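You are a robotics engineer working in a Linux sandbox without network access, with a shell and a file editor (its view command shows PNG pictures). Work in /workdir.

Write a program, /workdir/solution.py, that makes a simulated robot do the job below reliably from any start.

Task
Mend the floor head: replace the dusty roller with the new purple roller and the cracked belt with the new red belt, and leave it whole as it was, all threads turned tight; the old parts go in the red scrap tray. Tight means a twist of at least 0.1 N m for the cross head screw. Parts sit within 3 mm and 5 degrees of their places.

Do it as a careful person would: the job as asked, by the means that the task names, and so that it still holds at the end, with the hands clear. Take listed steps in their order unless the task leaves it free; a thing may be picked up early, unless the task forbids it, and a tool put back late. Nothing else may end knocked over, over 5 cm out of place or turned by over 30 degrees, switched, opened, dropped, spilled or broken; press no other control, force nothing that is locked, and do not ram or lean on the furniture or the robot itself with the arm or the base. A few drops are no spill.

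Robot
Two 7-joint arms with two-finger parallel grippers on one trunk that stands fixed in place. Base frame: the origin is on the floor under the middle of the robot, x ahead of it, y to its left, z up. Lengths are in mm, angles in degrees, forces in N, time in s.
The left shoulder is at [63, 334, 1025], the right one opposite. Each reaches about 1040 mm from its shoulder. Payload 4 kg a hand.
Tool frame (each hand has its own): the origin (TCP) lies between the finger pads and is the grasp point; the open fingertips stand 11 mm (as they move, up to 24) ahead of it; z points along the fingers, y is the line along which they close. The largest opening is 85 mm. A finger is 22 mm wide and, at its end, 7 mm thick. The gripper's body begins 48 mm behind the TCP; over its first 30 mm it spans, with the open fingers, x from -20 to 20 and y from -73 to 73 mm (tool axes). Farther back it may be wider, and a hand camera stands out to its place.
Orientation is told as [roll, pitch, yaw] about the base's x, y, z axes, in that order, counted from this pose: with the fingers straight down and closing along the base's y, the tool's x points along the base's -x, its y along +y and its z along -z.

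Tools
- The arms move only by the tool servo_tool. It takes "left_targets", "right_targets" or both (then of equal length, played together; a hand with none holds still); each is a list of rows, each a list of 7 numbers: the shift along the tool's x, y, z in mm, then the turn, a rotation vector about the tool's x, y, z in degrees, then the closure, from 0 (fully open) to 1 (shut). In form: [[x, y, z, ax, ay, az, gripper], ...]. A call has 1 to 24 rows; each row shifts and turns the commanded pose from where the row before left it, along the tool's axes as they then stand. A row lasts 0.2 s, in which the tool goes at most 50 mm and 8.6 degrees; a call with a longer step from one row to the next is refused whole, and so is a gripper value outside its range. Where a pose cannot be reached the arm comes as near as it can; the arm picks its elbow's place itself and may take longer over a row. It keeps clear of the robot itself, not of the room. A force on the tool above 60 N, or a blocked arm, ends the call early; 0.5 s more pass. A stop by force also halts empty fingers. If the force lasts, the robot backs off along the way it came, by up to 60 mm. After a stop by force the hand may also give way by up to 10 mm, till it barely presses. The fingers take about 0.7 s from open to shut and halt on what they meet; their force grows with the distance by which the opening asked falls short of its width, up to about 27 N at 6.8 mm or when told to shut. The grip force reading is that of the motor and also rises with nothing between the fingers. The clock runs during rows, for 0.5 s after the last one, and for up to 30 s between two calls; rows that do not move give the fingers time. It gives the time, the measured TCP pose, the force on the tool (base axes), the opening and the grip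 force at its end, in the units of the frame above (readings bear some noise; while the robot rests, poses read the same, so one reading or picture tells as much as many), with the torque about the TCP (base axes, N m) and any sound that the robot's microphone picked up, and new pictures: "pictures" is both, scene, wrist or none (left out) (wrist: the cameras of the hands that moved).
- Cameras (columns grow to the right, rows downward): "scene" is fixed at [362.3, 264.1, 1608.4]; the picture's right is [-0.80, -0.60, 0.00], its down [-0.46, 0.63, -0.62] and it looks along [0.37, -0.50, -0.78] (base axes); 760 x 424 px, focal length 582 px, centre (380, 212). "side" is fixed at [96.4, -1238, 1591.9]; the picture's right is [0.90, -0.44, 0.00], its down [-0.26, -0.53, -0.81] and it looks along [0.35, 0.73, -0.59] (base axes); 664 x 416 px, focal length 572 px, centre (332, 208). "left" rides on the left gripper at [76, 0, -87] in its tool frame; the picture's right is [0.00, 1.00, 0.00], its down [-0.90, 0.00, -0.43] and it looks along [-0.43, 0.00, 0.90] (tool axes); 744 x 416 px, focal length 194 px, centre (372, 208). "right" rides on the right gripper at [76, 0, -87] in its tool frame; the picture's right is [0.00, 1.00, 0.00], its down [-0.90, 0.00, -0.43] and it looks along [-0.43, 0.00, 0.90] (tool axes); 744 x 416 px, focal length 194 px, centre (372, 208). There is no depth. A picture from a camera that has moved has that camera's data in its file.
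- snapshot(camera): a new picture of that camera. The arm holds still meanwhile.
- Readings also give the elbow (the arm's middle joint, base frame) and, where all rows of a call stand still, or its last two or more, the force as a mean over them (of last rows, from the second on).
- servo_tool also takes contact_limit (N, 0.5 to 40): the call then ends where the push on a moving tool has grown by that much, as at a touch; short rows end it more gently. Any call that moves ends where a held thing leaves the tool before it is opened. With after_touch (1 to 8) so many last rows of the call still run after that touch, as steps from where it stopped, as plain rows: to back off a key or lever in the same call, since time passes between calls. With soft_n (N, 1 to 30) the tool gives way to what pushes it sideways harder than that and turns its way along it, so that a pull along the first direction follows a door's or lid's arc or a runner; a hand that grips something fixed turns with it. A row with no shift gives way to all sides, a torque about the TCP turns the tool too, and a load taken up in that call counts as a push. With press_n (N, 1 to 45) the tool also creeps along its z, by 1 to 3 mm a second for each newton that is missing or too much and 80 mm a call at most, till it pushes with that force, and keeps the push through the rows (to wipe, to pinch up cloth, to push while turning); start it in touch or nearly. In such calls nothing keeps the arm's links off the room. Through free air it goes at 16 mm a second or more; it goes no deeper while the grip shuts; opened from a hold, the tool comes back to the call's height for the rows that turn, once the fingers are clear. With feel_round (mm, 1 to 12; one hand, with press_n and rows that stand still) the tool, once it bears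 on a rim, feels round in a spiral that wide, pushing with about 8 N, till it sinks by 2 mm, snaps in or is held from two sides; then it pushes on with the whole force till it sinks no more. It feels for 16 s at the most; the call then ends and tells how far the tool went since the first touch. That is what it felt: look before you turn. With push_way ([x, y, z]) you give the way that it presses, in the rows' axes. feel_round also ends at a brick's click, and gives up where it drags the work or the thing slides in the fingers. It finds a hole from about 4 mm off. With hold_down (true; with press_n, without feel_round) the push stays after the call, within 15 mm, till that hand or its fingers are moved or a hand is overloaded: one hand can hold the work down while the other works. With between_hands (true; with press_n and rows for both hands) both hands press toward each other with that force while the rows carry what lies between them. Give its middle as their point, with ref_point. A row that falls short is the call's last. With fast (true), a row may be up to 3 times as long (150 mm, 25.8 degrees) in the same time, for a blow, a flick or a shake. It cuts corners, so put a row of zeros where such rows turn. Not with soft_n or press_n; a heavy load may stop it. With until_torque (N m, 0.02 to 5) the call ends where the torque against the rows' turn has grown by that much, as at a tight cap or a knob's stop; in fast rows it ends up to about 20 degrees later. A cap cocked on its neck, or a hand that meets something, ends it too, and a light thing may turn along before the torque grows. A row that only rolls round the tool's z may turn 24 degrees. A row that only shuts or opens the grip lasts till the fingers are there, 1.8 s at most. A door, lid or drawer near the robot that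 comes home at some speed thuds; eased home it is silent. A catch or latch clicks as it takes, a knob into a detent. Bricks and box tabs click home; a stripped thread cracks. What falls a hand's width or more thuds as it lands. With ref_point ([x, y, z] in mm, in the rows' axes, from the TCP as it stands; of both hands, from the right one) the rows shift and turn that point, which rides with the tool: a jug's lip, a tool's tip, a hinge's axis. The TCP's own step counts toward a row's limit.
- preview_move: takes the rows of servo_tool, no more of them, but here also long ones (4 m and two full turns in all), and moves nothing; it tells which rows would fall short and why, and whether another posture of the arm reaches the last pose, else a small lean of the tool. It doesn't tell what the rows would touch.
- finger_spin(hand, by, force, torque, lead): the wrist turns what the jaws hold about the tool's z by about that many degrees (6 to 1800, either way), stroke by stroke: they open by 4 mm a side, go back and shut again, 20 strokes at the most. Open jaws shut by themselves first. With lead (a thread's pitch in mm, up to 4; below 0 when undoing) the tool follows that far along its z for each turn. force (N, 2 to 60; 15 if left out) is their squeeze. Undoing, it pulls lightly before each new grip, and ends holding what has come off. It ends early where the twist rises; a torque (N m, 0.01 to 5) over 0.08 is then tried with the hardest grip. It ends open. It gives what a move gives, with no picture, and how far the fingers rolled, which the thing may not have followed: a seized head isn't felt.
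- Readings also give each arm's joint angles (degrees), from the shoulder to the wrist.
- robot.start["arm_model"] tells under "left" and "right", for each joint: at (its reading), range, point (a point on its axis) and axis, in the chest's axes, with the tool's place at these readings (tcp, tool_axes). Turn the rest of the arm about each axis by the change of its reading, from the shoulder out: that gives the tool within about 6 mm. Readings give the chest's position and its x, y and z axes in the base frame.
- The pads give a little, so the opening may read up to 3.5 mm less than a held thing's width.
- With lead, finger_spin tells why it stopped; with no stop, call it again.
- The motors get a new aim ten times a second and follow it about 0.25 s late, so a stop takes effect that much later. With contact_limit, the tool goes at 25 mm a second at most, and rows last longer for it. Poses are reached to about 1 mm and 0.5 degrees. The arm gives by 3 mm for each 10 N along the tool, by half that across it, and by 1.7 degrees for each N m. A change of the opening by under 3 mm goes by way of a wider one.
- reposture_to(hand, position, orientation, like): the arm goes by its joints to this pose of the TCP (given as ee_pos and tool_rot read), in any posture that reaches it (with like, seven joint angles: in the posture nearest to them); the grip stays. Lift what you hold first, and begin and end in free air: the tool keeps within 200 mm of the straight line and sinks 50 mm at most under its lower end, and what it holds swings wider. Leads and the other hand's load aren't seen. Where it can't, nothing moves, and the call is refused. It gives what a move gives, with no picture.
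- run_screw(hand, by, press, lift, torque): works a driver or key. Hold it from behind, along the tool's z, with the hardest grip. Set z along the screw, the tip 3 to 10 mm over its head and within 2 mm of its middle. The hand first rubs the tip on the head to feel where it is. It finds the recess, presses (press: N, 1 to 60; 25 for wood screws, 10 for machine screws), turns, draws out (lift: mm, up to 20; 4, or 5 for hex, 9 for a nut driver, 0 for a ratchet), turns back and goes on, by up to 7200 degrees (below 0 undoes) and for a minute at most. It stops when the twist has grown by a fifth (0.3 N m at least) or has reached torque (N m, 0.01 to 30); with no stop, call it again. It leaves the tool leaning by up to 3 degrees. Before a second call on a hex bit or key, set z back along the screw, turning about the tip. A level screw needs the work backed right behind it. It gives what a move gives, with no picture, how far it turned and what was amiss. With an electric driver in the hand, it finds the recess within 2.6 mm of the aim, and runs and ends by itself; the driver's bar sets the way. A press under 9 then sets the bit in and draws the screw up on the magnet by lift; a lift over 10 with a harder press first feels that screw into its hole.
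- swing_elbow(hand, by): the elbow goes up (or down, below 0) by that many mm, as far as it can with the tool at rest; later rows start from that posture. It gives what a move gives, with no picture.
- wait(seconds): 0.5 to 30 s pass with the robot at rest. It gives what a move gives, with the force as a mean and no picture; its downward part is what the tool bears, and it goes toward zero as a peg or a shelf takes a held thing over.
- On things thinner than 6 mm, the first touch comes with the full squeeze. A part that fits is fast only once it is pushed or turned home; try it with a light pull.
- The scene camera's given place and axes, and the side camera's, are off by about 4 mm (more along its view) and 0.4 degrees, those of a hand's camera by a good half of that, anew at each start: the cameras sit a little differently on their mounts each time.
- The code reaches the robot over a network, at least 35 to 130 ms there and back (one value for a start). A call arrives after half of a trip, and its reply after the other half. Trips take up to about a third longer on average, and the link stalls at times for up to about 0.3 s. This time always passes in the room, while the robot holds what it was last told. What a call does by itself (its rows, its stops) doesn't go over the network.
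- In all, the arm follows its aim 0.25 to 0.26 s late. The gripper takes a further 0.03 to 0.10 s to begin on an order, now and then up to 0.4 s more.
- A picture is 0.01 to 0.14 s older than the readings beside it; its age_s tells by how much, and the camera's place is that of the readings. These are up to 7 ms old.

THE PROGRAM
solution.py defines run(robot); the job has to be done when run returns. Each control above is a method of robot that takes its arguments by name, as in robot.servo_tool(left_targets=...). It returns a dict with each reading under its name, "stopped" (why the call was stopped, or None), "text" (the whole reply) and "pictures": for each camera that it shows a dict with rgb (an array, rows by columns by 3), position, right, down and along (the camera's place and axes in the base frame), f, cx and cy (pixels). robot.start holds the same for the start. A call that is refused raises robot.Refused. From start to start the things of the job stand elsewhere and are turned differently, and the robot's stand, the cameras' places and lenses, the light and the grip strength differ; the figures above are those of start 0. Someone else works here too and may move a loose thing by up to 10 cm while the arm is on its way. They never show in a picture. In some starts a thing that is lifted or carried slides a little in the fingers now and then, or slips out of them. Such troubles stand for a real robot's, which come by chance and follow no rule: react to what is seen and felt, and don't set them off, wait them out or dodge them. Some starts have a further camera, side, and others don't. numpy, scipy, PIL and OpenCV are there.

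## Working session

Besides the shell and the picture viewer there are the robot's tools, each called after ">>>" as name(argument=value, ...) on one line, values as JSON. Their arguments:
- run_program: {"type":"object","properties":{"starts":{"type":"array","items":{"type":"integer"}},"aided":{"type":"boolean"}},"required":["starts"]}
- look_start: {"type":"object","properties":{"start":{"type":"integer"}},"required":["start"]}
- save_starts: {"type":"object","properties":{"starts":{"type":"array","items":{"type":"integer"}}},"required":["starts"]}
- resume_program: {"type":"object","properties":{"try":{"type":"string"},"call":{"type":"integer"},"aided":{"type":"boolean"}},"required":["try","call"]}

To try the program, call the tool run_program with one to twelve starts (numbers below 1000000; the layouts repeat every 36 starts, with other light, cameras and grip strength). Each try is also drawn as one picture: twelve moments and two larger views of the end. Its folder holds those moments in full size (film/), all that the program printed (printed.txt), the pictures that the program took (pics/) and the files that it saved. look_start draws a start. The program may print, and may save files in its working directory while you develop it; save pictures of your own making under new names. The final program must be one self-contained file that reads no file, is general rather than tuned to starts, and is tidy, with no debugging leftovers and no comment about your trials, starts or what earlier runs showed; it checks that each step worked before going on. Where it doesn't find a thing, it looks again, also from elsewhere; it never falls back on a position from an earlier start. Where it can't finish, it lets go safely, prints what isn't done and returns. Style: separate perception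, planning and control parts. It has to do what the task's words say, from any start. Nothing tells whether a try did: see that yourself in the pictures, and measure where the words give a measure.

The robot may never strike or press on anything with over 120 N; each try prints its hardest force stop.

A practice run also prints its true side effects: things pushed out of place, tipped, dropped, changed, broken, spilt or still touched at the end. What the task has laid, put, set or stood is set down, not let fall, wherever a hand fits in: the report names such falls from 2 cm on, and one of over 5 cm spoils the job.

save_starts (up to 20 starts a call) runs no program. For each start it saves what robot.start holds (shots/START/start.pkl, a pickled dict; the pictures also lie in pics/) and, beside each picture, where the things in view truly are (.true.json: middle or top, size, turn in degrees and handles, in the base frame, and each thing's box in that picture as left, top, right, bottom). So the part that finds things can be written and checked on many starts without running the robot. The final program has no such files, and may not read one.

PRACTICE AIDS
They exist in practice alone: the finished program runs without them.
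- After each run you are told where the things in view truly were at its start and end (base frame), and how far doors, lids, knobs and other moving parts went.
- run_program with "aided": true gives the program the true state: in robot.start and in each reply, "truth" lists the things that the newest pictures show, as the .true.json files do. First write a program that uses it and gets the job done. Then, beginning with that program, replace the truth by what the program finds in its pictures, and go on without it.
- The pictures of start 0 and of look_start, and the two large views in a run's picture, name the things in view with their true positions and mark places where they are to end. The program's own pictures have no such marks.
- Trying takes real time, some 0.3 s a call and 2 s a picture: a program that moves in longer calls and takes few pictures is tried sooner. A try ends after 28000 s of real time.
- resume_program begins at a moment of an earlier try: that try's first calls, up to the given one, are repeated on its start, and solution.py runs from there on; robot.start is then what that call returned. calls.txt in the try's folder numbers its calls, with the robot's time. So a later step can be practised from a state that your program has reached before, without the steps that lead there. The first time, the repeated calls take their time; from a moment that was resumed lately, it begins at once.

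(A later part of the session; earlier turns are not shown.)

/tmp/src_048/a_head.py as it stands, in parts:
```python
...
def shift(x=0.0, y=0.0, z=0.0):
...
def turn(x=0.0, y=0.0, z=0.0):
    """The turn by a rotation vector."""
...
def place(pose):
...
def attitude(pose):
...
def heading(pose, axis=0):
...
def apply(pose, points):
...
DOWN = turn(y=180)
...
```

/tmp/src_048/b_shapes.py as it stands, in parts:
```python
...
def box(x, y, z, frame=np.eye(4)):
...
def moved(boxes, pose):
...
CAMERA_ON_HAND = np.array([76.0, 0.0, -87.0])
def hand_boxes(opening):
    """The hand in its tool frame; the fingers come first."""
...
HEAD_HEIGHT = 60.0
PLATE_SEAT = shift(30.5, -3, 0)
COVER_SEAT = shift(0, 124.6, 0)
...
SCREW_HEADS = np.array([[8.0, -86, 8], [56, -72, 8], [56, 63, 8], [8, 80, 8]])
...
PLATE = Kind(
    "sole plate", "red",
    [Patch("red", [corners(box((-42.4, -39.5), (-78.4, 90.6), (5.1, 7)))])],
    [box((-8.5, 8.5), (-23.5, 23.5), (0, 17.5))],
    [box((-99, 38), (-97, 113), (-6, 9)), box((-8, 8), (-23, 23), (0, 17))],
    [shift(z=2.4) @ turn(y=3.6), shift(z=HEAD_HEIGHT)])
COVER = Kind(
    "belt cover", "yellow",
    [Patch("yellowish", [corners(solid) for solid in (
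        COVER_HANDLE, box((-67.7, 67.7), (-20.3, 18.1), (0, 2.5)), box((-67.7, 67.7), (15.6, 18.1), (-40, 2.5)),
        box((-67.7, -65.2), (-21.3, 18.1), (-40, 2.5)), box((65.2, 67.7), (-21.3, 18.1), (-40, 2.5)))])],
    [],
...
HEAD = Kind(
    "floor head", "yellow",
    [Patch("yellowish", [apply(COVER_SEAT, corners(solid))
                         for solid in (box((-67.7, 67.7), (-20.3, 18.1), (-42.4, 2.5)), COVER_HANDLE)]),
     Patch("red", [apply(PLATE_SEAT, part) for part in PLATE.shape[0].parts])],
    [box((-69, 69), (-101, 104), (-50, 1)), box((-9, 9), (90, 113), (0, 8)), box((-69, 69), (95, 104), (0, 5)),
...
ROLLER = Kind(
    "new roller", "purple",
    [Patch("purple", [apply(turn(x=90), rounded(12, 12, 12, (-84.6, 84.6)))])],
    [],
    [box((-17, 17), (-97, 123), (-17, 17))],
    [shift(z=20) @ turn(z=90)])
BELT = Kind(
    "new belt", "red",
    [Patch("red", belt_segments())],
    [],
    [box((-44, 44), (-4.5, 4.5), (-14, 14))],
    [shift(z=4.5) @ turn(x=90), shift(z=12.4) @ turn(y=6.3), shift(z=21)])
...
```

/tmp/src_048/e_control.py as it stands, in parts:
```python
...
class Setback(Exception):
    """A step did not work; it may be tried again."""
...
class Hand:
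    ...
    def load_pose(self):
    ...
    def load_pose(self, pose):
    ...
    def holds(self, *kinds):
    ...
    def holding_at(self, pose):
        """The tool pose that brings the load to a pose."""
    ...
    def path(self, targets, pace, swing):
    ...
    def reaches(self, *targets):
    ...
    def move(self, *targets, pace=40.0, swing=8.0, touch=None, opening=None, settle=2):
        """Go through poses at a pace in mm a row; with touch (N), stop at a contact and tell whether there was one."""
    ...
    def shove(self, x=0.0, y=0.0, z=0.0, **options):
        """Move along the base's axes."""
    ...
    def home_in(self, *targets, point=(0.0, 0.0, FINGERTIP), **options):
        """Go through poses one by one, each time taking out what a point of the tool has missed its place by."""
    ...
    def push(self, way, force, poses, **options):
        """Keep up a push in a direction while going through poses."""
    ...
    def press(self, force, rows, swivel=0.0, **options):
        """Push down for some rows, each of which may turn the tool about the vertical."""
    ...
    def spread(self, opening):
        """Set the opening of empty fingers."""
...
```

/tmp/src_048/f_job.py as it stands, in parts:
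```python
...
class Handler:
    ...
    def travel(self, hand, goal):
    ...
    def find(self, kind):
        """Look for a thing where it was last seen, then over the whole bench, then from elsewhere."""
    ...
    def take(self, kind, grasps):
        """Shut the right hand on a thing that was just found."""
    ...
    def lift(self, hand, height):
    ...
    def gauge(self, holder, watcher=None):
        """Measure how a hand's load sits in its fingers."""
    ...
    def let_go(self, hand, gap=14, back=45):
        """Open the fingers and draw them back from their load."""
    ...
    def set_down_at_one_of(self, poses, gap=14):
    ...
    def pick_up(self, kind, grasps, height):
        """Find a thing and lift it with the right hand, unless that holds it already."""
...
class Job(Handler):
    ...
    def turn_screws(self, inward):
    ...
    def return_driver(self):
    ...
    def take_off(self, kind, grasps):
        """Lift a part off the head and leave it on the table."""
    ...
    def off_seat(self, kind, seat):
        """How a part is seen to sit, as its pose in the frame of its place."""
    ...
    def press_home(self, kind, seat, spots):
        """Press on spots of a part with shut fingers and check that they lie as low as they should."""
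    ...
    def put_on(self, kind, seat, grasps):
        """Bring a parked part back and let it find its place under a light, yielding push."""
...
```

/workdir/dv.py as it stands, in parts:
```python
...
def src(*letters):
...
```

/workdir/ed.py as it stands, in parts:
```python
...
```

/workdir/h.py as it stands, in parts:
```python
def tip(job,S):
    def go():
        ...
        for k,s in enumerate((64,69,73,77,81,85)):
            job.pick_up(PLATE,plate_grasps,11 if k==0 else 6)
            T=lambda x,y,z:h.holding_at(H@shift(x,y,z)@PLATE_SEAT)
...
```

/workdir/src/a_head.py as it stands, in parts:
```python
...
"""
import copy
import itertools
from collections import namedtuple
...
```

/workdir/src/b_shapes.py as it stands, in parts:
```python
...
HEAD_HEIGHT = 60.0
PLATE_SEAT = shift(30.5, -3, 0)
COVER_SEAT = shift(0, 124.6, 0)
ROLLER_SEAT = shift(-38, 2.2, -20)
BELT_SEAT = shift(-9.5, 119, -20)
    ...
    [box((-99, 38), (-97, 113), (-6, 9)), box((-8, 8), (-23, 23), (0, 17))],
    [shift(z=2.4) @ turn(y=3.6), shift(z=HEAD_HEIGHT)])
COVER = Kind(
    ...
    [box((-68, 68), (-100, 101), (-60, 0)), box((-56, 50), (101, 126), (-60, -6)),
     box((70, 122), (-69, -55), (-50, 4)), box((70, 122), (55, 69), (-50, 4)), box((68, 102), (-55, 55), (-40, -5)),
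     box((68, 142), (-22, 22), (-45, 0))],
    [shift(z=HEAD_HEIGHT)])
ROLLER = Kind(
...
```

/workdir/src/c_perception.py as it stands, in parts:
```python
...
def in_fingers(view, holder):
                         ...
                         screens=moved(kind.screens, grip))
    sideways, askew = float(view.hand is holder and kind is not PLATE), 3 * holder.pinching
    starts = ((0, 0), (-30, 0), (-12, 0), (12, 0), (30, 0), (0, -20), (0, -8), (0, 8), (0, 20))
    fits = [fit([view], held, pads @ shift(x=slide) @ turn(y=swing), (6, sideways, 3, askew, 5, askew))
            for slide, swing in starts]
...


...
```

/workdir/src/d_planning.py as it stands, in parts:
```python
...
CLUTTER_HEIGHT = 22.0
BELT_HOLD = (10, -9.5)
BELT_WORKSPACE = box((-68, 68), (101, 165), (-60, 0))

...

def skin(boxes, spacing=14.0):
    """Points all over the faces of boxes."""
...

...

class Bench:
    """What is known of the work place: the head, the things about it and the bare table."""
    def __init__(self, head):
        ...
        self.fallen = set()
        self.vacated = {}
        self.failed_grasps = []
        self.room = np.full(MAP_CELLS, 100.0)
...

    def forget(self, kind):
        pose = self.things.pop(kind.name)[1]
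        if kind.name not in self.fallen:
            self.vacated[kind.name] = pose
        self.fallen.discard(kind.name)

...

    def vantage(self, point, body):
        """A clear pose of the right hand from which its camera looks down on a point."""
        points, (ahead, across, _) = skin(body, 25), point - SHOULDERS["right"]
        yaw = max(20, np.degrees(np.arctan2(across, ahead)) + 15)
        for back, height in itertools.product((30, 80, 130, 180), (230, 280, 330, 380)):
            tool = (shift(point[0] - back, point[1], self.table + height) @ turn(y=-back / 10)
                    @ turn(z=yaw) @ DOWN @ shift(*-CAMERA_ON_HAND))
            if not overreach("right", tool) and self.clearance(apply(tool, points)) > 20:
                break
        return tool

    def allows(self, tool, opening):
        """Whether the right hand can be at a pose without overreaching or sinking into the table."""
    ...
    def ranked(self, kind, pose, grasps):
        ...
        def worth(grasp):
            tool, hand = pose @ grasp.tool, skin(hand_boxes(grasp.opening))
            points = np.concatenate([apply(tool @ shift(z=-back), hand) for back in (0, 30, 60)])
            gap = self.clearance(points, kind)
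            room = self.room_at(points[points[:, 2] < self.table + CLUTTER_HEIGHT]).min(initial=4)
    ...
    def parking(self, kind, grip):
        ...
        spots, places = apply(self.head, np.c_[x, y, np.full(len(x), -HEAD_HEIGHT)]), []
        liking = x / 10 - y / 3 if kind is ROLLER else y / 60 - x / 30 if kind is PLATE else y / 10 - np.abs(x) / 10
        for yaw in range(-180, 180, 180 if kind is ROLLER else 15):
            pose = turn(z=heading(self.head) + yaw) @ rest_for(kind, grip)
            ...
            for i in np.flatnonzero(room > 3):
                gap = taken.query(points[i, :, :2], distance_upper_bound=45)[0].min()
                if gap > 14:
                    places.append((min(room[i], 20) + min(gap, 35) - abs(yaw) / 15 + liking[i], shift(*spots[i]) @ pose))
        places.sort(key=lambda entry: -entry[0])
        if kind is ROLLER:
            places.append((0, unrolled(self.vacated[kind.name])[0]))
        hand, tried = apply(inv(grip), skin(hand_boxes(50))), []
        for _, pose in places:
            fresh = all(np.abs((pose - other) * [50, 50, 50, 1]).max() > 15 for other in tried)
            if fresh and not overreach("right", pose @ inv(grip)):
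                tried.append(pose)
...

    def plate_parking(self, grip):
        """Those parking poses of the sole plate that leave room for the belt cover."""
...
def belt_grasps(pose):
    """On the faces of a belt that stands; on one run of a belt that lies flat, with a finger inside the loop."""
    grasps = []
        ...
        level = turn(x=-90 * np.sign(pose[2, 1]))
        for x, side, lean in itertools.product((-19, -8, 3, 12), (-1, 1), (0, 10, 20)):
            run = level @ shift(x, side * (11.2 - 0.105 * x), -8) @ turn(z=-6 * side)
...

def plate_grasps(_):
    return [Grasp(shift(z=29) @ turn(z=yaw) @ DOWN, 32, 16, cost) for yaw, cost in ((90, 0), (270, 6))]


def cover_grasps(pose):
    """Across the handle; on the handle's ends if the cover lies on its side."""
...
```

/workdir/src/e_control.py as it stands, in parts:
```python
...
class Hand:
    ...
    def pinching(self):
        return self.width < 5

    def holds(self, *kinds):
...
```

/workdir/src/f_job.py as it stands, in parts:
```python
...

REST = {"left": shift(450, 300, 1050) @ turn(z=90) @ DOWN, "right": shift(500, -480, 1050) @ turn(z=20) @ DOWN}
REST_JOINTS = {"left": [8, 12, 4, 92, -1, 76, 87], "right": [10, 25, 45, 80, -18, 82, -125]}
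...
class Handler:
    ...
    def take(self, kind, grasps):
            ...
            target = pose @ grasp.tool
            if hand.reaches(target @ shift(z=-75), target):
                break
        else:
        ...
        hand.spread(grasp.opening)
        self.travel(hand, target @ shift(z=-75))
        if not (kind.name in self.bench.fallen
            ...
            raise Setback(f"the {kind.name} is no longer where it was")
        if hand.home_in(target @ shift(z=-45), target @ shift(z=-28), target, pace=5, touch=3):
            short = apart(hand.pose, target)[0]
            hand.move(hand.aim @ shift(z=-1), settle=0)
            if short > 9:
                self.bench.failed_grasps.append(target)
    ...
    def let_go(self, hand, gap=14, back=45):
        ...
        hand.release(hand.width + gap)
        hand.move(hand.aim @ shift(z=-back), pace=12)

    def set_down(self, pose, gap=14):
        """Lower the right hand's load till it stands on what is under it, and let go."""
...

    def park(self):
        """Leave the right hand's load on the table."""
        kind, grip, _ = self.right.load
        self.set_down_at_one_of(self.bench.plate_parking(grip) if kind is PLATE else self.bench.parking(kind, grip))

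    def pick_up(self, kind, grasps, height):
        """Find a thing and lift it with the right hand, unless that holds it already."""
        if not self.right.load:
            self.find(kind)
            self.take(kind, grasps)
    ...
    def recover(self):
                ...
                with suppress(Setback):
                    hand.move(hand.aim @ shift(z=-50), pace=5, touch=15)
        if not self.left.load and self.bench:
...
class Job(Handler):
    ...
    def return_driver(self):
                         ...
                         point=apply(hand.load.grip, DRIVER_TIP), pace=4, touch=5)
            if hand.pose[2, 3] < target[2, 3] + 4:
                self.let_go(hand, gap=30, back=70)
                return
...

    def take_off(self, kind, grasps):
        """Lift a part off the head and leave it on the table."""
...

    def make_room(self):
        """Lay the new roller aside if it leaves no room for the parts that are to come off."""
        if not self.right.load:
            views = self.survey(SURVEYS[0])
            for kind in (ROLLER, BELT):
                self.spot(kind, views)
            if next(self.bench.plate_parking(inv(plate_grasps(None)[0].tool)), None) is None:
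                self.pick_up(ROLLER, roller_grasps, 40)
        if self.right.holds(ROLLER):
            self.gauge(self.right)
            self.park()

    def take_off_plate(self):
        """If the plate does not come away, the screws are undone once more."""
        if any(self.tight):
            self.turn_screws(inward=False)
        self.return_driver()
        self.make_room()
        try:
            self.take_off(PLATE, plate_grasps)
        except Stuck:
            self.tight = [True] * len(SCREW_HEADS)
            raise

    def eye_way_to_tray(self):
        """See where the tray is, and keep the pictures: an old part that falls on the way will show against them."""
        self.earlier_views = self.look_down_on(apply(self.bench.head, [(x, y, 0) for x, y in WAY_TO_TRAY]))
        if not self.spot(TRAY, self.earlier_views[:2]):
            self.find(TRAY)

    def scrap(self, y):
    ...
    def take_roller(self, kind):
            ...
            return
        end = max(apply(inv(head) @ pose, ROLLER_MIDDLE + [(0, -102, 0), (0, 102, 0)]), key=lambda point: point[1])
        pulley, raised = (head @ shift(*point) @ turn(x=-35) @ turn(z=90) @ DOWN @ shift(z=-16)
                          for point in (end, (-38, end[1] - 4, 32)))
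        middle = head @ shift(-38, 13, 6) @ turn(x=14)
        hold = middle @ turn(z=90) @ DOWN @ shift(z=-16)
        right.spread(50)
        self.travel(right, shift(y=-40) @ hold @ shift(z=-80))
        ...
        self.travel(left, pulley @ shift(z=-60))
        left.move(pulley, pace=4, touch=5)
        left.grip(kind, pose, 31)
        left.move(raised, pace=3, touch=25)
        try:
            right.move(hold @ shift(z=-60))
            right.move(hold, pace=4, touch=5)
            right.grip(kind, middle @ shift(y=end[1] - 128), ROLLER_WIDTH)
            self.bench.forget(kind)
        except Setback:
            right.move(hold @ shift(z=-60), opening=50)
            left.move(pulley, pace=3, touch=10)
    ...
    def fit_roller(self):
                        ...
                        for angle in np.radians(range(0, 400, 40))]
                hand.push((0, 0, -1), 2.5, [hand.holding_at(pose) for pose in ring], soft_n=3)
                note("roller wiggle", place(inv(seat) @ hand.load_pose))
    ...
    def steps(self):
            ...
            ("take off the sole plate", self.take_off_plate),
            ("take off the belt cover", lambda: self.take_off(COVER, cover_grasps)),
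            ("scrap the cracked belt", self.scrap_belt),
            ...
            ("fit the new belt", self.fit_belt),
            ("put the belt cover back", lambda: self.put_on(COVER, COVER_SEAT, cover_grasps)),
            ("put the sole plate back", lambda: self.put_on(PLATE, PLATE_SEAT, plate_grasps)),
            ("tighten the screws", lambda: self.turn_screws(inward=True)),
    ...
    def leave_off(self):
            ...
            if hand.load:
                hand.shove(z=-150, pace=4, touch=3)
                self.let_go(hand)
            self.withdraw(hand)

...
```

```bash
cd /workdir; echo > h.py; python - <<'E'
from ed import *
rep('a','import copy\n','')
rep('b','PLATE_SEAT = shift(30.5, -3, 0)\n','PLATE_SEAT = shift(30.5, -3, 0)\nPLATE_REST = shift(66, -18, 6) @ PLATE_SEAT @ turn(y=-1)\n',
 '    [shift(z=2.4) @ turn(y=3.6), shift(z=HEAD_HEIGHT)])','    [shift(z=HEAD_HEIGHT)])',
 '''box((70, 122), (-69, -55), (-50, 4)), box((70, 122), (55, 69), (-50, 4)), box((68, 102), (-55, 55), (-40, -5)),
     box((68, 142), (-22, 22), (-45, 0))]''','''box((68, 113), (-68, -52), (-40, 6)), box((68, 113), (52, 68), (-40, 6)), box((68, 100), (-68, 68), (-40, -5)),
     box((68, 140), (-20, 20), (-45, -5))]''')
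rep('c','''    sideways, askew = float(view.hand is holder and kind is not PLATE), 3 * holder.pinching
''','''    sideways, deep, askew = float(view.hand is holder and kind is not PLATE), 3 * (kind is not PLATE), 3 * holder.pinching
''','(6, sideways, 3, askew, 5, askew)','(6, sideways, deep, askew, 5, askew)')
rep('d','''def skin(boxes''','''def eased(side, tool):
    """A tool pose, leant towards the shoulder if the arm is too short for it."""
    axis = np.cross(SHOULDERS[side] - apply(tool, WRIST), tool[:3, 2])
    angle = 1.1 * np.degrees(overreach(side, tool) / norm(WRIST))
    return shift(*place(tool)) @ turn(*axis * angle / norm(axis)) @ attitude(tool)


def skin(boxes''',
'''class Bench:''','''def approach(tool, opening):
    """Points of the hand on its way to a grasp."""
    hand = skin(hand_boxes(opening))
    return np.concatenate([apply(tool @ shift(z=-back), hand) for back in (0, 30, 60)])


class Bench:''',
'        self.vacated = {}\n','',
'''            tool, hand = pose @ grasp.tool, skin(hand_boxes(grasp.opening))
            points = np.concatenate([apply(tool @ shift(z=-back), hand) for back in (0, 30, 60)])
''','''            tool = pose @ grasp.tool
            points = approach(tool, grasp.opening)
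''',
'''        liking = x / 10 - y / 3 if kind is ROLLER else y / 60 - x / 30 if kind is PLATE else y / 10 - np.abs(x) / 10
''','''        liking = -np.abs(x + 40) / 10 - y / 10
''',
'''        if kind is ROLLER:
            places.append((0, unrolled(self.vacated[kind.name])[0]))
''','',
'if fresh and not overreach("right", pose @ inv(grip)):','if fresh and not overreach("right", shift(20, 20, 100) @ pose @ inv(grip)):',
'distance_upper_bound=45)','distance_upper_bound=60)','min(gap, 35) - abs(yaw)','min(gap, 50) - abs(yaw)',
'BELT_HOLD = (10, -9.5)\n','PLATE_HOLD = 29.5\nBELT_HOLD = (10, -9.5)\n',
'(101, 165)','(101, 145)')
fn('d','forget','''
    def forget(self, kind):
        del self.things[kind.name]
        self.fallen.discard(kind.name)
''')
fn('d','plate_parking','''
    def plate_would_bar_belt(self):
        """Whether the sole plate, once it is moved back, stands in the way of the best grasps of the new belt."""
        pose, plate = self.pose(BELT), moved(PLATE.solids, self.head @ PLATE_REST)[0]
        return any(distance(approach(pose @ grasp.tool, grasp.opening), plate) < 12
                   for grasp in self.ranked(BELT, pose, belt_grasps(pose))[:3])
''')
fn('d','vantage','''
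    def vantage(self, point, body):
        """A clear pose of the right hand from which its camera looks down on a point."""
        points, (ahead, across, _) = skin(body, 25), point - SHOULDERS["right"]
        bearing = np.degrees(np.arctan2(across, ahead))
        for back, height in itertools.product(range(30, 300, 50), (230, 280, 330, 380)):
            tool = (shift(*point[:2], self.table + height) @ turn(z=bearing) @ shift(x=-back) @ turn(y=-back / 10)
                    @ turn(z=max(20 - bearing, 15)) @ DOWN @ shift(*-CAMERA_ON_HAND))
            if not overreach("right", tool) and self.clearance(apply(tool, points)) > 20:
                break
        return tool
''')
fn('d','plate_grasps','''
def plate_grasps(_):
    """Across the handle, so deep that the fingertips feel the plate."""
    return [Grasp(shift(z=PLATE_HOLD - 2) @ turn(z=90) @ DOWN @ canted(cant), 32, 16, cant, cant) for cant in (0, 1.5, 3)]
''')
rep('d','''    """On the faces of a belt that stands; on one run of a belt that lies flat, with a finger inside the loop."""''',
'''    """On the faces of a belt that stands. One that lies flat is taken across its loop, or by one run of it."""''',
'''        for x, side, lean in itertools.product((-19, -8, 3, 12)''','''        for x, width, cant in ((-28, 31, 0), (36, 19, 0), (36, 19, -10), (36, 19, 10)):
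            tool = level @ shift(x, 0, abs(cant) / 5 - 7) @ fingers @ canted(cant)
            grasps.append(Grasp(tool, width + 11, width, abs(pitch) / 12 + abs(cant) / 8, cant))
        for x, side, lean in itertools.product((-19, -8, 3, 12)''')
rep('e','''        return self.width < 5
''','''        """Whether the fingers hold a belt by the edge, with its loop facing the hand."""
        return self.holds(BELT) and abs(self.load.grip[2, 1]) > 0.7
''')
rep('f','shift(450, 300, 1050)','shift(430, 400, 1050)',
'''            if hand.reaches(target @ shift(z=-75), target):
''','''            start, *way_in = (eased("right", target @ shift(z=-back)) for back in (75, 45, 28, 0))
            if hand.reaches(start, target):
''','self.travel(hand, target @ shift(z=-75))','self.travel(hand, start)',
'hand.home_in(target @ shift(z=-45), target @ shift(z=-28), target, pace=5, touch=3)','hand.home_in(*way_in, pace=5, touch=3)',
'if short > 9:','if short > (12 if kind is PLATE else 9):',
'hand.move(hand.aim @ shift(z=-back), pace=12)','hand.move(eased(hand.side, hand.aim @ shift(z=-back)), pace=12)',
'hand.move(hand.aim @ shift(z=-50), pace=5, touch=15)','hand.move(eased(hand.side, hand.aim @ shift(z=-50)), pace=5, touch=15)',
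'''            if hand.pose[2, 3] < target[2, 3] + 4:
''','''            if 3 < hand.pose[2, 3] - target[2, 3] < 45:
                hand.press(4, 16, soft_n=1)
            if hand.pose[2, 3] < target[2, 3] + 8:
''',
'''[(0, -102, 0), (0, 102, 0)]''','''[(0, -105, 0), (0, 105, 0)]''','end[1] - 128','end[1] - 131',
'''        hold = middle @ turn(z=90) @ DOWN @ shift(z=-16)
        right.spread(50)''','''        hold = middle @ turn(z=90) @ DOWN @ shift(z=-18)
        right.spread(45)''','shift(-38, 13, 6)','shift(-38.5, 13, 7)','(-38, end[1] - 4, 32)','(-38, end[1] - 4, 34)',
'''        left.move(pulley, pace=4, touch=5)
        left.grip(kind, pose, 31)
        left.move(raised, pace=3, touch=25)
        try:
''','''        left.home_in(pulley @ shift(z=-30), pulley, pace=4, touch=5)
        left.grip(kind, pose, 31)
        try:
            if left.move(shift(z=12) @ left.aim, raised, pace=3, touch=25):
                raise Setback(f"the {kind.name} is jammed")
''','right.move(hold, pace=4, touch=5)','right.home_in(hold @ shift(z=-30), hold, pace=4, touch=5)','opening=50)','opening=45)',
'hand.push((0, 0, -1), 2.5, [hand.holding_at(pose) for pose in ring], soft_n=3)','hand.push((0, 0, -1), 2.5, hand.path(tuple(map(hand.holding_at, ring)), 5, 5), soft_n=3)',
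'''lambda: self.take_off(COVER, cover_grasps))''','self.take_off_cover)',
'lambda: self.put_on(COVER, COVER_SEAT, cover_grasps))','self.put_on_cover)',
'lambda: self.put_on(PLATE, PLATE_SEAT, plate_grasps))','self.put_on_plate)',
'''                hand.shove(z=-150, pace=4, touch=3)
                self.let_go(hand)
''','''                self.set_down_here(hand)
''',
'''    def set_down(self, pose, gap=14):''','''    def set_down_here(self, hand):
        hand.shove(z=self.bench.table - hand.pose[2, 3], pace=2.5, touch=2)
        self.let_go(hand)

    def set_down(self, pose, gap=14):''')
fn('f','park','''
    def park(self):
        """Leave the right hand's load on the table; the sole plate stays on the head."""
        kind, grip, _ = self.right.load
        if kind is PLATE:
            self.set_down_here(self.right)
        else:
            self.set_down_at_one_of(self.bench.parking(kind, grip))
''')
fn('f','take_off','''
    def carry_plate(self, goal):
        """Bring the plate over a place. Its screws ride loose in it, so it is kept level and just clear of the head."""
        hand, head = self.right, self.bench.head
        if not hand.load:
            self.find(PLATE)
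            self.take(PLATE, plate_grasps)
            hand.load_pose = shift(z=hand.pose[2, 3] - PLATE_HOLD - hand.load_pose[2, 3]) @ hand.load_pose
        self.lift(hand, head[2, 3] + PLATE_LIFT - hand.load_pose[2, 3])
        way = (head @ shift(z=PLATE_LIFT - stop[2, 3]) @ stop for stop in (shift(10, -18) @ PLATE_SEAT, goal))
        if hand.move(*map(hand.holding_at, way), pace=5, touch=4):
            self.park()
            raise Setback("the sole plate caught on something")
''')
fn('f','make_room','''
    def make_room(self):
        """Lay the new belt aside if it lies where the sole plate is to rest."""
        if not self.right.load:
            self.find(BELT)
            if self.bench.plate_would_bar_belt():
                self.take(BELT, belt_grasps)
                self.lift(self.right, 45)
        if self.right.holds(BELT):
            self.park()
''')
fn('f','take_off_plate','''
    def take_off_plate(self):
        """Rest the plate on the back of the head. If it does not come away, the screws are undone once more."""
        if any(self.tight):
            self.turn_screws(inward=False)
        self.return_driver()
        self.make_room()
        try:
            self.carry_plate(PLATE_REST)
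        except Stuck:
            self.tight = [True] * len(SCREW_HEADS)
            raise
        self.park()

    def take_off_cover(self):
        self.pick_up(COVER, cover_grasps, 55)
        self.park()
''')
fn('f','put_on','''
    def settle(self, seat, way_down, spots):
        """Let the held part find its place under a light, yielding push, and check that it has."""
        hand, target, kind = self.right, self.bench.head @ seat, self.right.load.kind
        self.gauge(hand)
        tools = [hand.holding_at(target @ shift(0, y, z)) for y, z in way_down]
        hand.move(tools[0], swing=3)
        hand.home_in(*tools[1:], pace=3, touch=3)
        hand.press(8, 10, soft_n=1)
        note("put", place(inv(target) @ hand.load_pose))
        if hand.load_pose[2, 3] > target[2, 3] + 6:
            hand.shove(z=tools[0][2, 3] - hand.pose[2, 3], pace=4)
            raise Setback(f"the {kind.name} did not go down into its place")
        self.let_go(hand)
        self.press_home(kind, seat, spots)
        if not in_place(self.off_seat(kind, seat)):
            raise Setback(f"the {kind.name} is not in its place")
        self.bench.note(kind, target)

    def put_on_cover(self):
        """A cover that has fallen on its side is first stood up."""
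        self.pick_up(COVER, cover_grasps, 30)
        if self.right.load.grip[2, 2] > -0.8:
            self.park()
            self.pick_up(COVER, cover_grasps, 30)
        self.travel(self.right, self.right.holding_at(self.bench.head @ COVER_SEAT @ shift(0, 3.5, 60)))
        self.settle(COVER_SEAT, ((3.5, 55), (3.5, 48), (3.5, 18), (0, 15), (0, 12), (0, -2)), ((-50, 0, 2.5), (50, 0, 2.5)))

    def put_on_plate(self):
        self.carry_plate(PLATE_SEAT)
        self.settle(PLATE_SEAT, ((0, PLATE_LIFT), (0, 9), (0, 7), (0, -2)), ((0, -50, 5), (0, 50, 5)))
''')
E
python - <<'E'
from dv import *
G={}; exec(src(*'abcd'),G); globals().update({k:v for k,v in G.items() if k not in('plan','bench')})
H=shift(685,-268,780)
for g in plate_grasps(0):
    T=H@shift(68,-18,0)@PLATE_SEAT@g.tool; print(g.cant,norm(apply(T,WRIST)-SHOULDERS['right']),norm(apply(eased('right',T@shift(z=-75)),WRIST)-SHOULDERS['right']))
import time
for s in (37,38,39,41,43,45,48,49,51,52,56,60):
    b=bench(G,'049_start%d'%s,3); b.fixtures=moved(HEAD.solids,b.head)+b.fixtures[6:]; P=b.pose(BELT)
    if P is None: print(s,None); continue
    t=time.time(); g=b.ranked(BELT,P,belt_grasps(P))[0]; t=time.time()-t
    c=next(b.parking(COVER,inv(cover_grasps(np.eye(4))[0].tool)))
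    print(s,place(inv(b.head)@P).round(),'w',g.width,'cost %.1f'%g.cost,'gap %.0f'%b.clearance(approach(P@g.tool,g.opening),BELT),b.plate_would_bar_belt(),'%.1fs'%t,place(inv(b.head)@c)[:2],round(heading(c)))
E
```

```text
0 730.477412381793 726.7834082907142
1.5 721.9210949683984 727.5782401864437
3 713.3433027235193 722.9472530645658
37 [ -65. -134.  -47.] w 9.0 cost 5.5 gap 11 False 1.4s [-40. 220.] 0
38 [-181.   69.  -55.] w 3.1 cost 0.0 gap 34 False 3.1s [-70. 320.] 0
39 [ -74. -208.  -47.] w 9.0 cost 0.0 gap 9 False 1.2s [-40. 220.] 0
41 [-101. -167.  -39.] w 9.0 cost 3.0 gap 46 False 1.5s [-40. 220.] 0
43 [-185. -173.  -53.] w 31 cost 0.0 gap 26 False 2.9s [-40. 220.] 0
45 [158. -95. -54.] w 3.1 cost 3.1 gap 4 True 0.9s [-40. 220.] 0
48 [ -55. -125.  -54.] w 19 cost 2.1 gap 4 False 2.7s [-40. 220.] 0
49 [  68. -144.  -48.] w 9.0 cost 4.0 gap 3 True 1.1s [-40. 220.] 0
51 [-102. -135.  -54.] w 3.1 cost 0.7 gap 10 False 2.8s [-70. 320.] 0
52 [143. -59. -54.] w 19 cost 1.2 gap -4 True 0.9s [-40. 220.] 0
56 [-147. -218.  -53.] w 3.1 cost 0.0 gap 16 False 2.8s [-90. 350.] -30
60 [  70. -162.  -48.] w 9.0 cost 4.5 gap 8 False 0.9s [-40. 220.] 0
```

```bash
cd /workdir && wc src/* && cat src/a_head* src/d_planning*
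```

```text
   90   355  2743 src/a_head.py
  146   858  6697 src/b_shapes.py
  346  2378 18230 src/c_perception.py
  292  1868 14510 src/d_planning.py
  172   807  7225 src/e_control.py
  769  3636 35751 src/f_job.py
   83   367  5379 src/x_dev.py
 1898 10269 90535 total
"""Mend the floor head: swap its roller and belt, close it and turn its screws tight.

Parts of this file: geometry, shapes of the things, perception, planning, control, the job.
Lengths are in mm, angles in degrees, forces in N. Poses are 4 x 4 matrices in the base frame.
"""
import itertools
from collections import namedtuple
from contextlib import suppress

import cv2
import numpy as np
from numpy.linalg import inv, norm
from scipy import ndimage
from scipy.spatial import cKDTree
from scipy.spatial.transform import Rotation


# ======================================================================================
# Geometry
# ======================================================================================

def shift(x=0.0, y=0.0, z=0.0):
    pose = np.eye(4)
    pose[:3, 3] = x, y, z
    return pose


def turn(x=0.0, y=0.0, z=0.0):
    """The turn by a rotation vector."""
    pose = np.eye(4)
    pose[:3, :3] = cv2.Rodrigues(np.radians([float(x), float(y), float(z)]))[0]
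    return pose


def nudge(six):
    return shift(*six[:3]) @ turn(*six[3:])


def place(pose):
    return pose[:3, 3].copy()


def attitude(pose):
    return shift(*-place(pose)) @ pose


def rotvec(pose):
    return Rotation.from_matrix(pose[:3, :3]).as_rotvec(degrees=True)


def heading(pose, axis=0):
    return np.degrees(np.arctan2(pose[1, axis], pose[0, axis]))


def apply(pose, points):
    return np.asarray(points, float) @ pose[:3, :3].T + pose[:3, 3]


def apart(a, b):
    """The distance and the angle between two poses."""
    return norm(place(a) - place(b)), norm(rotvec(inv(a) @ b))


DOWN = turn(y=180)
WRIST_SEAM = -25.0


def lean_and_yaw(pose):
    """Split a tool attitude into a level rotation vector and a yaw that never crosses the wrist's stop."""
    axis = np.cross([0, 0, -1], pose[:3, 2])
    lean = axis / max(norm(axis), 1e-9) * np.degrees(np.arctan2(norm(axis), -pose[2, 2]))
    yaw = heading(turn(*-lean) @ attitude(pose) @ DOWN)
    return lean, (yaw - WRIST_SEAM) % 360 + WRIST_SEAM


def between(a, b, share):
    """The tool pose at a share of the way from a to b."""
    (lean_a, yaw_a), (lean_b, yaw_b) = lean_and_yaw(a), lean_and_yaw(b)
    return (shift(*(place(a) + share * (place(b) - place(a)))) @ turn(*(lean_a + share * (lean_b - lean_a)))
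            @ turn(z=yaw_a + share * (yaw_b - yaw_a)) @ DOWN)


def steps(a, b, length, angle):
    """Tool poses from a (left out) to b, no more than a length and an angle apart."""
    (lean_a, yaw_a), (lean_b, yaw_b) = lean_and_yaw(a), lean_and_yaw(b)
    swing = norm(lean_b - lean_a) + abs(yaw_b - yaw_a)
    count = max(1, int(np.ceil(max(apart(a, b)[0] / length, swing / angle))))
    return [between(a, b, (i + 1) / count) for i in range(count)]


# ======================================================================================
# Planning
# ======================================================================================

# tool is the tool's pose in the thing's frame; cost ranks grasps that are equally clear.
# cant is the angle by which the pads meet the thing askew, and by which they then set it straight.
Grasp = namedtuple("Grasp", "tool opening width cost cant", defaults=[0])

SHOULDERS = {"left": np.array([60.0, 330.0, 1025.0]), "right": np.array([60.0, -330.0, 1025.0])}
WRIST = np.array([0.0, 0.0, -309.5])
ARM_LENGTH = 728.0
CELL = 3.0
MAP_CORNER = np.array([-190.0, -420.0])
MAP_CELLS = (145, 300)
CLUTTER_HEIGHT = 22.0
PLATE_HOLD = 29.5
BELT_HOLD = (10, -9.5)
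BELT_WORKSPACE = box((-68, 68), (101, 145), (-60, 0))


def overreach(side, tool):
    return max(norm(apply(tool, WRIST) - SHOULDERS[side]) - ARM_LENGTH, 0.0)


def eased(side, tool):
    """A tool pose, leant towards the shoulder if the arm is too short for it."""
    axis = np.cross(SHOULDERS[side] - apply(tool, WRIST), tool[:3, 2])
    angle = 1.1 * np.degrees(overreach(side, tool) / norm(WRIST))
    return shift(*place(tool)) @ turn(*axis * angle / norm(axis)) @ attitude(tool)


def skin(boxes, spacing=14.0):
    """Points all over the faces of boxes."""
    points = []
    for solid in boxes:
        axes = [np.linspace(-1, 1, 2 + int(2 * half / spacing)) for half in solid.half]
        grid = np.stack(np.meshgrid(*axes), -1).reshape(-1, 3)
        points.append(apply(solid.pose, grid[np.abs(grid).max(1) == 1] * solid.half))
    return np.concatenate(points)


def distance(points, solid):
    """The least distance of points from a box; below zero inside it."""
    beyond = np.abs(apply(inv(solid.pose), points)) - solid.half
    return (norm(np.maximum(beyond, 0), axis=1) + np.minimum(beyond.max(1), 0)).min()


def approach(tool, opening):
    """Points of the hand on its way to a grasp."""
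    hand = skin(hand_boxes(opening))
    return np.concatenate([apply(tool @ shift(z=-back), hand) for back in (0, 30, 60)])


class Bench:
    """What is known of the work place: the head, the things about it and the bare table."""

    def __init__(self, head):
        self.head = head
        self.table = head[2, 3] - HEAD_HEIGHT
        self.fixtures = moved(HEAD.solids, head)
        self.things = {}
        self.fallen = set()
        self.failed_grasps = []
        self.room = np.full(MAP_CELLS, 100.0)

    def note(self, kind, pose):
        self.things[kind.name] = kind, pose

    def forget(self, kind):
        del self.things[kind.name]
        self.fallen.discard(kind.name)

    def note_fall(self, kind, pose):
        self.note(kind, shift(z=self.table - pose[2, 3]) @ pose)
        self.fallen.add(kind.name)

    def pose(self, kind):
        return self.things.get(kind.name, (kind, None))[1]

    def map_table(self, views):
        """Note how far each cell of the table is from the nearest one that is not bare."""
        cells = np.moveaxis(np.indices(MAP_CELLS), 0, -1) * CELL + MAP_CORNER
        points = apply(self.head, np.dstack([cells, np.full(MAP_CELLS, -HEAD_HEIGHT)]))
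        bare = bare_table(views, points, self.fixtures)
        bare[0] = False
        self.room = CELL * (ndimage.distance_transform_edt(bare) - ndimage.distance_transform_edt(~bare))

    def room_at(self, points):
        cells = (apply(inv(self.head), points)[..., :2] - MAP_CORNER) / CELL
        return ndimage.map_coordinates(self.room, np.moveaxis(cells, -1, 0), order=1)

    def solids(self, without=None):
        return self.fixtures + [solid for kind, pose in self.things.values() if kind is not without
                                for solid in moved(kind.solids, pose)]

    def screens(self, kind):
        """What may hide a thing; a fallen one may lie in the open head."""
        if kind.name in self.fallen:
            return moved(OPEN_HEAD_WALLS, self.head)
        return self.solids(kind)

    def in_channel(self, roller):
        """Whether a roller lies so deep in the head that no fingers fit beside it."""
        x, y, z = apply(inv(self.head @ ROLLER_SEAT) @ roller, ROLLER_MIDDLE) - ROLLER_MIDDLE
        return abs(x) < 12 and abs(y) < 30 and z < 16

    def in_tray(self, kind):
        spine = corners(kind.solids[0]) * (kind.solids[0].half > 20)
        return np.all(np.abs(apply(inv(self.pose(TRAY)) @ self.pose(kind), spine)) < (125, 45, 35))

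    def backdrop(self):
        """The space behind the work, where leaflets lean, is kept out of."""
        backs = [apply(inv(self.head) @ pose, corners(solid))[:, 0].max()
                 for kind, pose in self.things.values() if kind is not DRIVER for solid in kind.solids]
        frame = self.head @ shift(max([155.0, *backs]), 0, -HEAD_HEIGHT) @ turn(y=20)
        return box((0, 200), (-900, 900), (0, 330), frame)

    def clearance(self, points, without=None):
        return min(distance(points, solid) for solid in self.solids(without) + [self.backdrop()])

    def route(self, side, start, goal, body):
        """Poses that lead up, across and down to a goal, no higher than the things on the way call for."""
        points, routes = skin(body, 25), []
        for height, detour in itertools.product(range(60, 340, 20), (False, True)):
            stops = [shift(z=max(self.table + height - end[2, 3], 0)) @ end for end in (start, goal)]
            if detour:
                _, y, z = (place(stops[0]) + place(stops[1])) / 2
                stops[1:1] = [shift(self.head[0, 3] - 70, y, z) @ attitude(end) for end in stops]
            tools = stops[:1] + [tool for a, b in zip(stops, stops[1:]) for tool in steps(a, b, 20, 10)]
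            swept = np.concatenate([apply(tool, points) for tool in tools])
            gap = min(self.clearance(swept), swept[:, 2].min() - self.table - CLUTTER_HEIGHT, 12)
            gap -= 3 * max(overreach(side, tool) for tool in tools)
            routes.append((gap + 3 * min(gap - 5, 0) - height / 40 - detour / 4, stops + [goal]))
            if gap >= 12:
                break
        return max(routes, key=lambda route: route[0])[1]

    def vantage(self, point, body):
        """A clear pose of the right hand from which its camera looks down on a point."""
        points, (ahead, across, _) = skin(body, 25), point - SHOULDERS["right"]
        bearing = np.degrees(np.arctan2(across, ahead))
        for back, height in itertools.product(range(30, 300, 50), (230, 280, 330, 380)):
            tool = (shift(*point[:2], self.table + height) @ turn(z=bearing) @ shift(x=-back) @ turn(y=-back / 10)
                    @ turn(z=max(20 - bearing, 15)) @ DOWN @ shift(*-CAMERA_ON_HAND))
            if not overreach("right", tool) and self.clearance(apply(tool, points)) > 20:
                break
        return tool

    def allows(self, tool, opening):
        """Whether the right hand can be at a pose without overreaching or sinking into the table."""
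        lowest = min(corners(solid)[:, 2].min() for solid in moved(hand_boxes(opening), tool))
        return not overreach("right", tool) and tool[2, 2] < -0.2 and lowest > self.table - 10

    def ranked(self, kind, pose, grasps):
        """The grasps in reach of the right hand, the clearest and cheapest first."""
        def worth(grasp):
            tool = pose @ grasp.tool
            points = approach(tool, grasp.opening)
            gap = self.clearance(points, kind)
            room = self.room_at(points[points[:, 2] < self.table + CLUTTER_HEIGHT]).min(initial=4)
            repeats = sum(np.exp(-np.hypot(*apart(tool, failed)) / 25) for failed in self.failed_grasps)
            return min(gap, 8) / 2 + 2 * min(gap - 2, 0) + max(room, -4) - grasp.cost - 5 * repeats

        return sorted((grasp for grasp in grasps if self.allows(pose @ grasp.tool, grasp.opening)), key=worth, reverse=True)

    def meetings(self, tools, giver):
        """Those tool poses that keep a taking hand clear of the giving one and of the bench, the clearest first."""
        def gap(tool):
            points = apply(tool, skin(hand_boxes(28)[8:]))
            return min(self.clearance(points), *(distance(points, solid) for solid in giver))

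        return sorted((tool for tool in tools if gap(tool) > 5), key=gap, reverse=True)

    def parking(self, kind, grip):
        """Poses on the bare table beside the head where the right hand can leave a thing, the best first."""
        def footprint(solid):
            return skin([Box(solid.pose, solid.half * (np.abs(solid.pose[2, :3]) < 0.7))], 10)

        solids = self.solids(kind) + moved([BELT_WORKSPACE], self.head)
        taken = cKDTree(np.concatenate([footprint(solid) for solid in solids])[:, :2])
        x, y = np.mgrid[-170:131:10, 180:421:10].reshape(2, -1)
        spots, places = apply(self.head, np.c_[x, y, np.full(len(x), -HEAD_HEIGHT)]), []
        liking = -np.abs(x + 40) / 10 - y / 10
        for yaw in range(-180, 180, 180 if kind is ROLLER else 15):
            pose = turn(z=heading(self.head) + yaw) @ rest_for(kind, grip)
            points = spots[:, None] + footprint(moved(kind.solids, pose)[0])
            room = np.minimum(self.room_at(points), 145 - apply(inv(self.head), points)[..., 0]).min(1)
            for i in np.flatnonzero(room > 3):
                gap = taken.query(points[i, :, :2], distance_upper_bound=60)[0].min()
                if gap > 14:
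                    places.append((min(room[i], 20) + min(gap, 50) - abs(yaw) / 15 + liking[i], shift(*spots[i]) @ pose))
        places.sort(key=lambda entry: -entry[0])
        hand, tried = apply(inv(grip), skin(hand_boxes(50))), []
        for _, pose in places:
            fresh = all(np.abs((pose - other) * [50, 50, 50, 1]).max() > 15 for other in tried)
            if fresh and not overreach("right", shift(20, 20, 100) @ pose @ inv(grip)):
                tried.append(pose)
                if self.clearance(apply(pose, hand), kind) > 8 and self.allows(pose @ inv(grip), 50):
                    yield pose

    def plate_would_bar_belt(self):
        """Whether the sole plate, once it is moved back, stands in the way of the best grasps of the new belt."""
        pose, plate = self.pose(BELT), moved(PLATE.solids, self.head @ PLATE_REST)[0]
        return any(distance(approach(pose @ grasp.tool, grasp.opening), plate) < 12
                   for grasp in self.ranked(BELT, pose, belt_grasps(pose))[:3])


def rest_for(kind, grip):
    """The way of lying in which a held thing leaves the hand most upright."""
    return min(kind.rests, key=lambda rest: (rest @ inv(grip))[2, 2] + rest[2, 3] / 100)


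def in_place(offset):
    """Whether a part that sits at an offset from its place is near enough."""
    gap, angle = apart(offset, np.eye(4))
    return gap < 2.4 and angle < 4


def canted(angle):
    """The move of the tool that leans it sideways about its fingertips."""
    return shift(z=FINGERTIP - 4) @ turn(x=angle) @ shift(z=4 - FINGERTIP)


def belt_grasps(pose):
    """On the faces of a belt that stands. One that lies flat is taken across its loop, or by one run of it."""
    grasps = []
    for pitch, yaw in itertools.product((0, -10, 10, -20, 20, -30, 30), (180, 0)):
        fingers = (shift(z=11 * abs(np.sin(np.radians(pitch)))) @ turn(y=pitch) @ turn(z=yaw) @ DOWN
                   @ shift(z=-FINGERTIP))
        if abs(pose[2, 1]) < 0.7:
            upright = turn(x=0 if pose[2, 2] > 0 else 180)
            for (x, z), cant in itertools.product((BELT_HOLD, (-15, -9), (-22, 5), (0, 2), (20, 0)), (0, -12, 12)):
                cost = abs(pitch) / 10 + abs(cant) / 8 + 3 * (yaw == 0 or (x, z) != BELT_HOLD)
                grasps.append(Grasp(upright @ shift(x, 0, z) @ fingers @ canted(cant), 20, BELT_WIDTH, cost, cant))
            continue
        level = turn(x=-90 * np.sign(pose[2, 1]))
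        for x, width, cant in ((-28, 31, 0), (36, 19, 0), (36, 19, -10), (36, 19, 10)):
            tool = level @ shift(x, 0, abs(cant) / 5 - 7) @ fingers @ canted(cant)
            grasps.append(Grasp(tool, width + 11, width, abs(pitch) / 12 + abs(cant) / 8, cant))
        for x, side, lean in itertools.product((-19, -8, 3, 12), (-1, 1), (0, 10, 20)):
            run = level @ shift(x, side * (11.2 - 0.105 * x), -8) @ turn(z=-6 * side)
            cant = lean * side * (1 if yaw == 0 else -1)
            cost = abs(pitch) / 12 + lean / 8 + (x + 19) / 15
            grasps.append(Grasp(run @ fingers @ canted(cant), 12 - (x + 19) / 10 + lean / 10, BELT_THICKNESS, cost, cant))
    return grasps


def fit_for_pulleys(grip):
    """Whether a belt is held so that the fingers pass between the pulleys."""
    x, _, z = apply(inv(grip), (0, 0, FINGERTIP))
    return grip[2, 2] < -0.92 and abs(x - BELT_HOLD[0]) < 5 and -14 < z < 0


def belt_end_holds(end):
    """Tool poses on the faces of the belt's small end (1) or big end (-1), at a slant that leaves the rest free."""
    return [shift(35 if end > 0 else -30) @ turn(y=90 * end + slant) @ turn(z=yaw) @ DOWN @ shift(z=-FINGERTIP)
            for slant in (-40, 40) for yaw in (0, 180)]


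def unrolled(pose):
    """A roller's pose without its roll, and how far its square end blocks are from level."""
    roll = np.degrees(np.arctan2(-pose[2, 0], pose[2, 2]))
    return pose @ turn(y=-roll), (roll + 45) % 90 - 45


def roller_grasps(pose):
    """Round the roller's middle, leaning with its end blocks as far as the table allows."""
    level, roll = unrolled(pose)
    lean = inv(pose) @ level @ shift(y=9) @ turn(y=np.clip(roll, -17, 17))
    return [Grasp(lean @ turn(z=yaw) @ DOWN @ shift(z=-18.5), 50, ROLLER_WIDTH, cost) for yaw, cost in ((90, 0), (270, 2))]


def plate_grasps(_):
    """Across the handle, so deep that the fingertips feel the plate."""
    return [Grasp(shift(z=PLATE_HOLD - 2) @ turn(z=90) @ DOWN @ canted(cant), 32, 16, cant, cant) for cant in (0, 1.5, 3)]


def cover_grasps(pose):
    """Across the handle; on the handle's ends if the cover lies on its side."""
    if pose[2, 2] > 0.8:
        return [Grasp(shift(z=27.5) @ turn(z=yaw) @ DOWN, 28, 12, cost) for yaw, cost in ((180, 0), (0, 6))]
    grasps = []
    for slant, yaw in itertools.product((-75, -65, -55, 55, 65, 75), (90, 270)):
        tool = shift(z=16.8) @ turn(x=slant) @ turn(z=yaw) @ DOWN @ shift(z=7 - FINGERTIP)
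        grasps.append(Grasp(tool, 52, 38, abs(slant) / 20))
    return grasps


def driver_grasps(_):
    return [Grasp(turn(y=-55) @ DOWN @ shift(z=-6), 70, 42, 0)]
```

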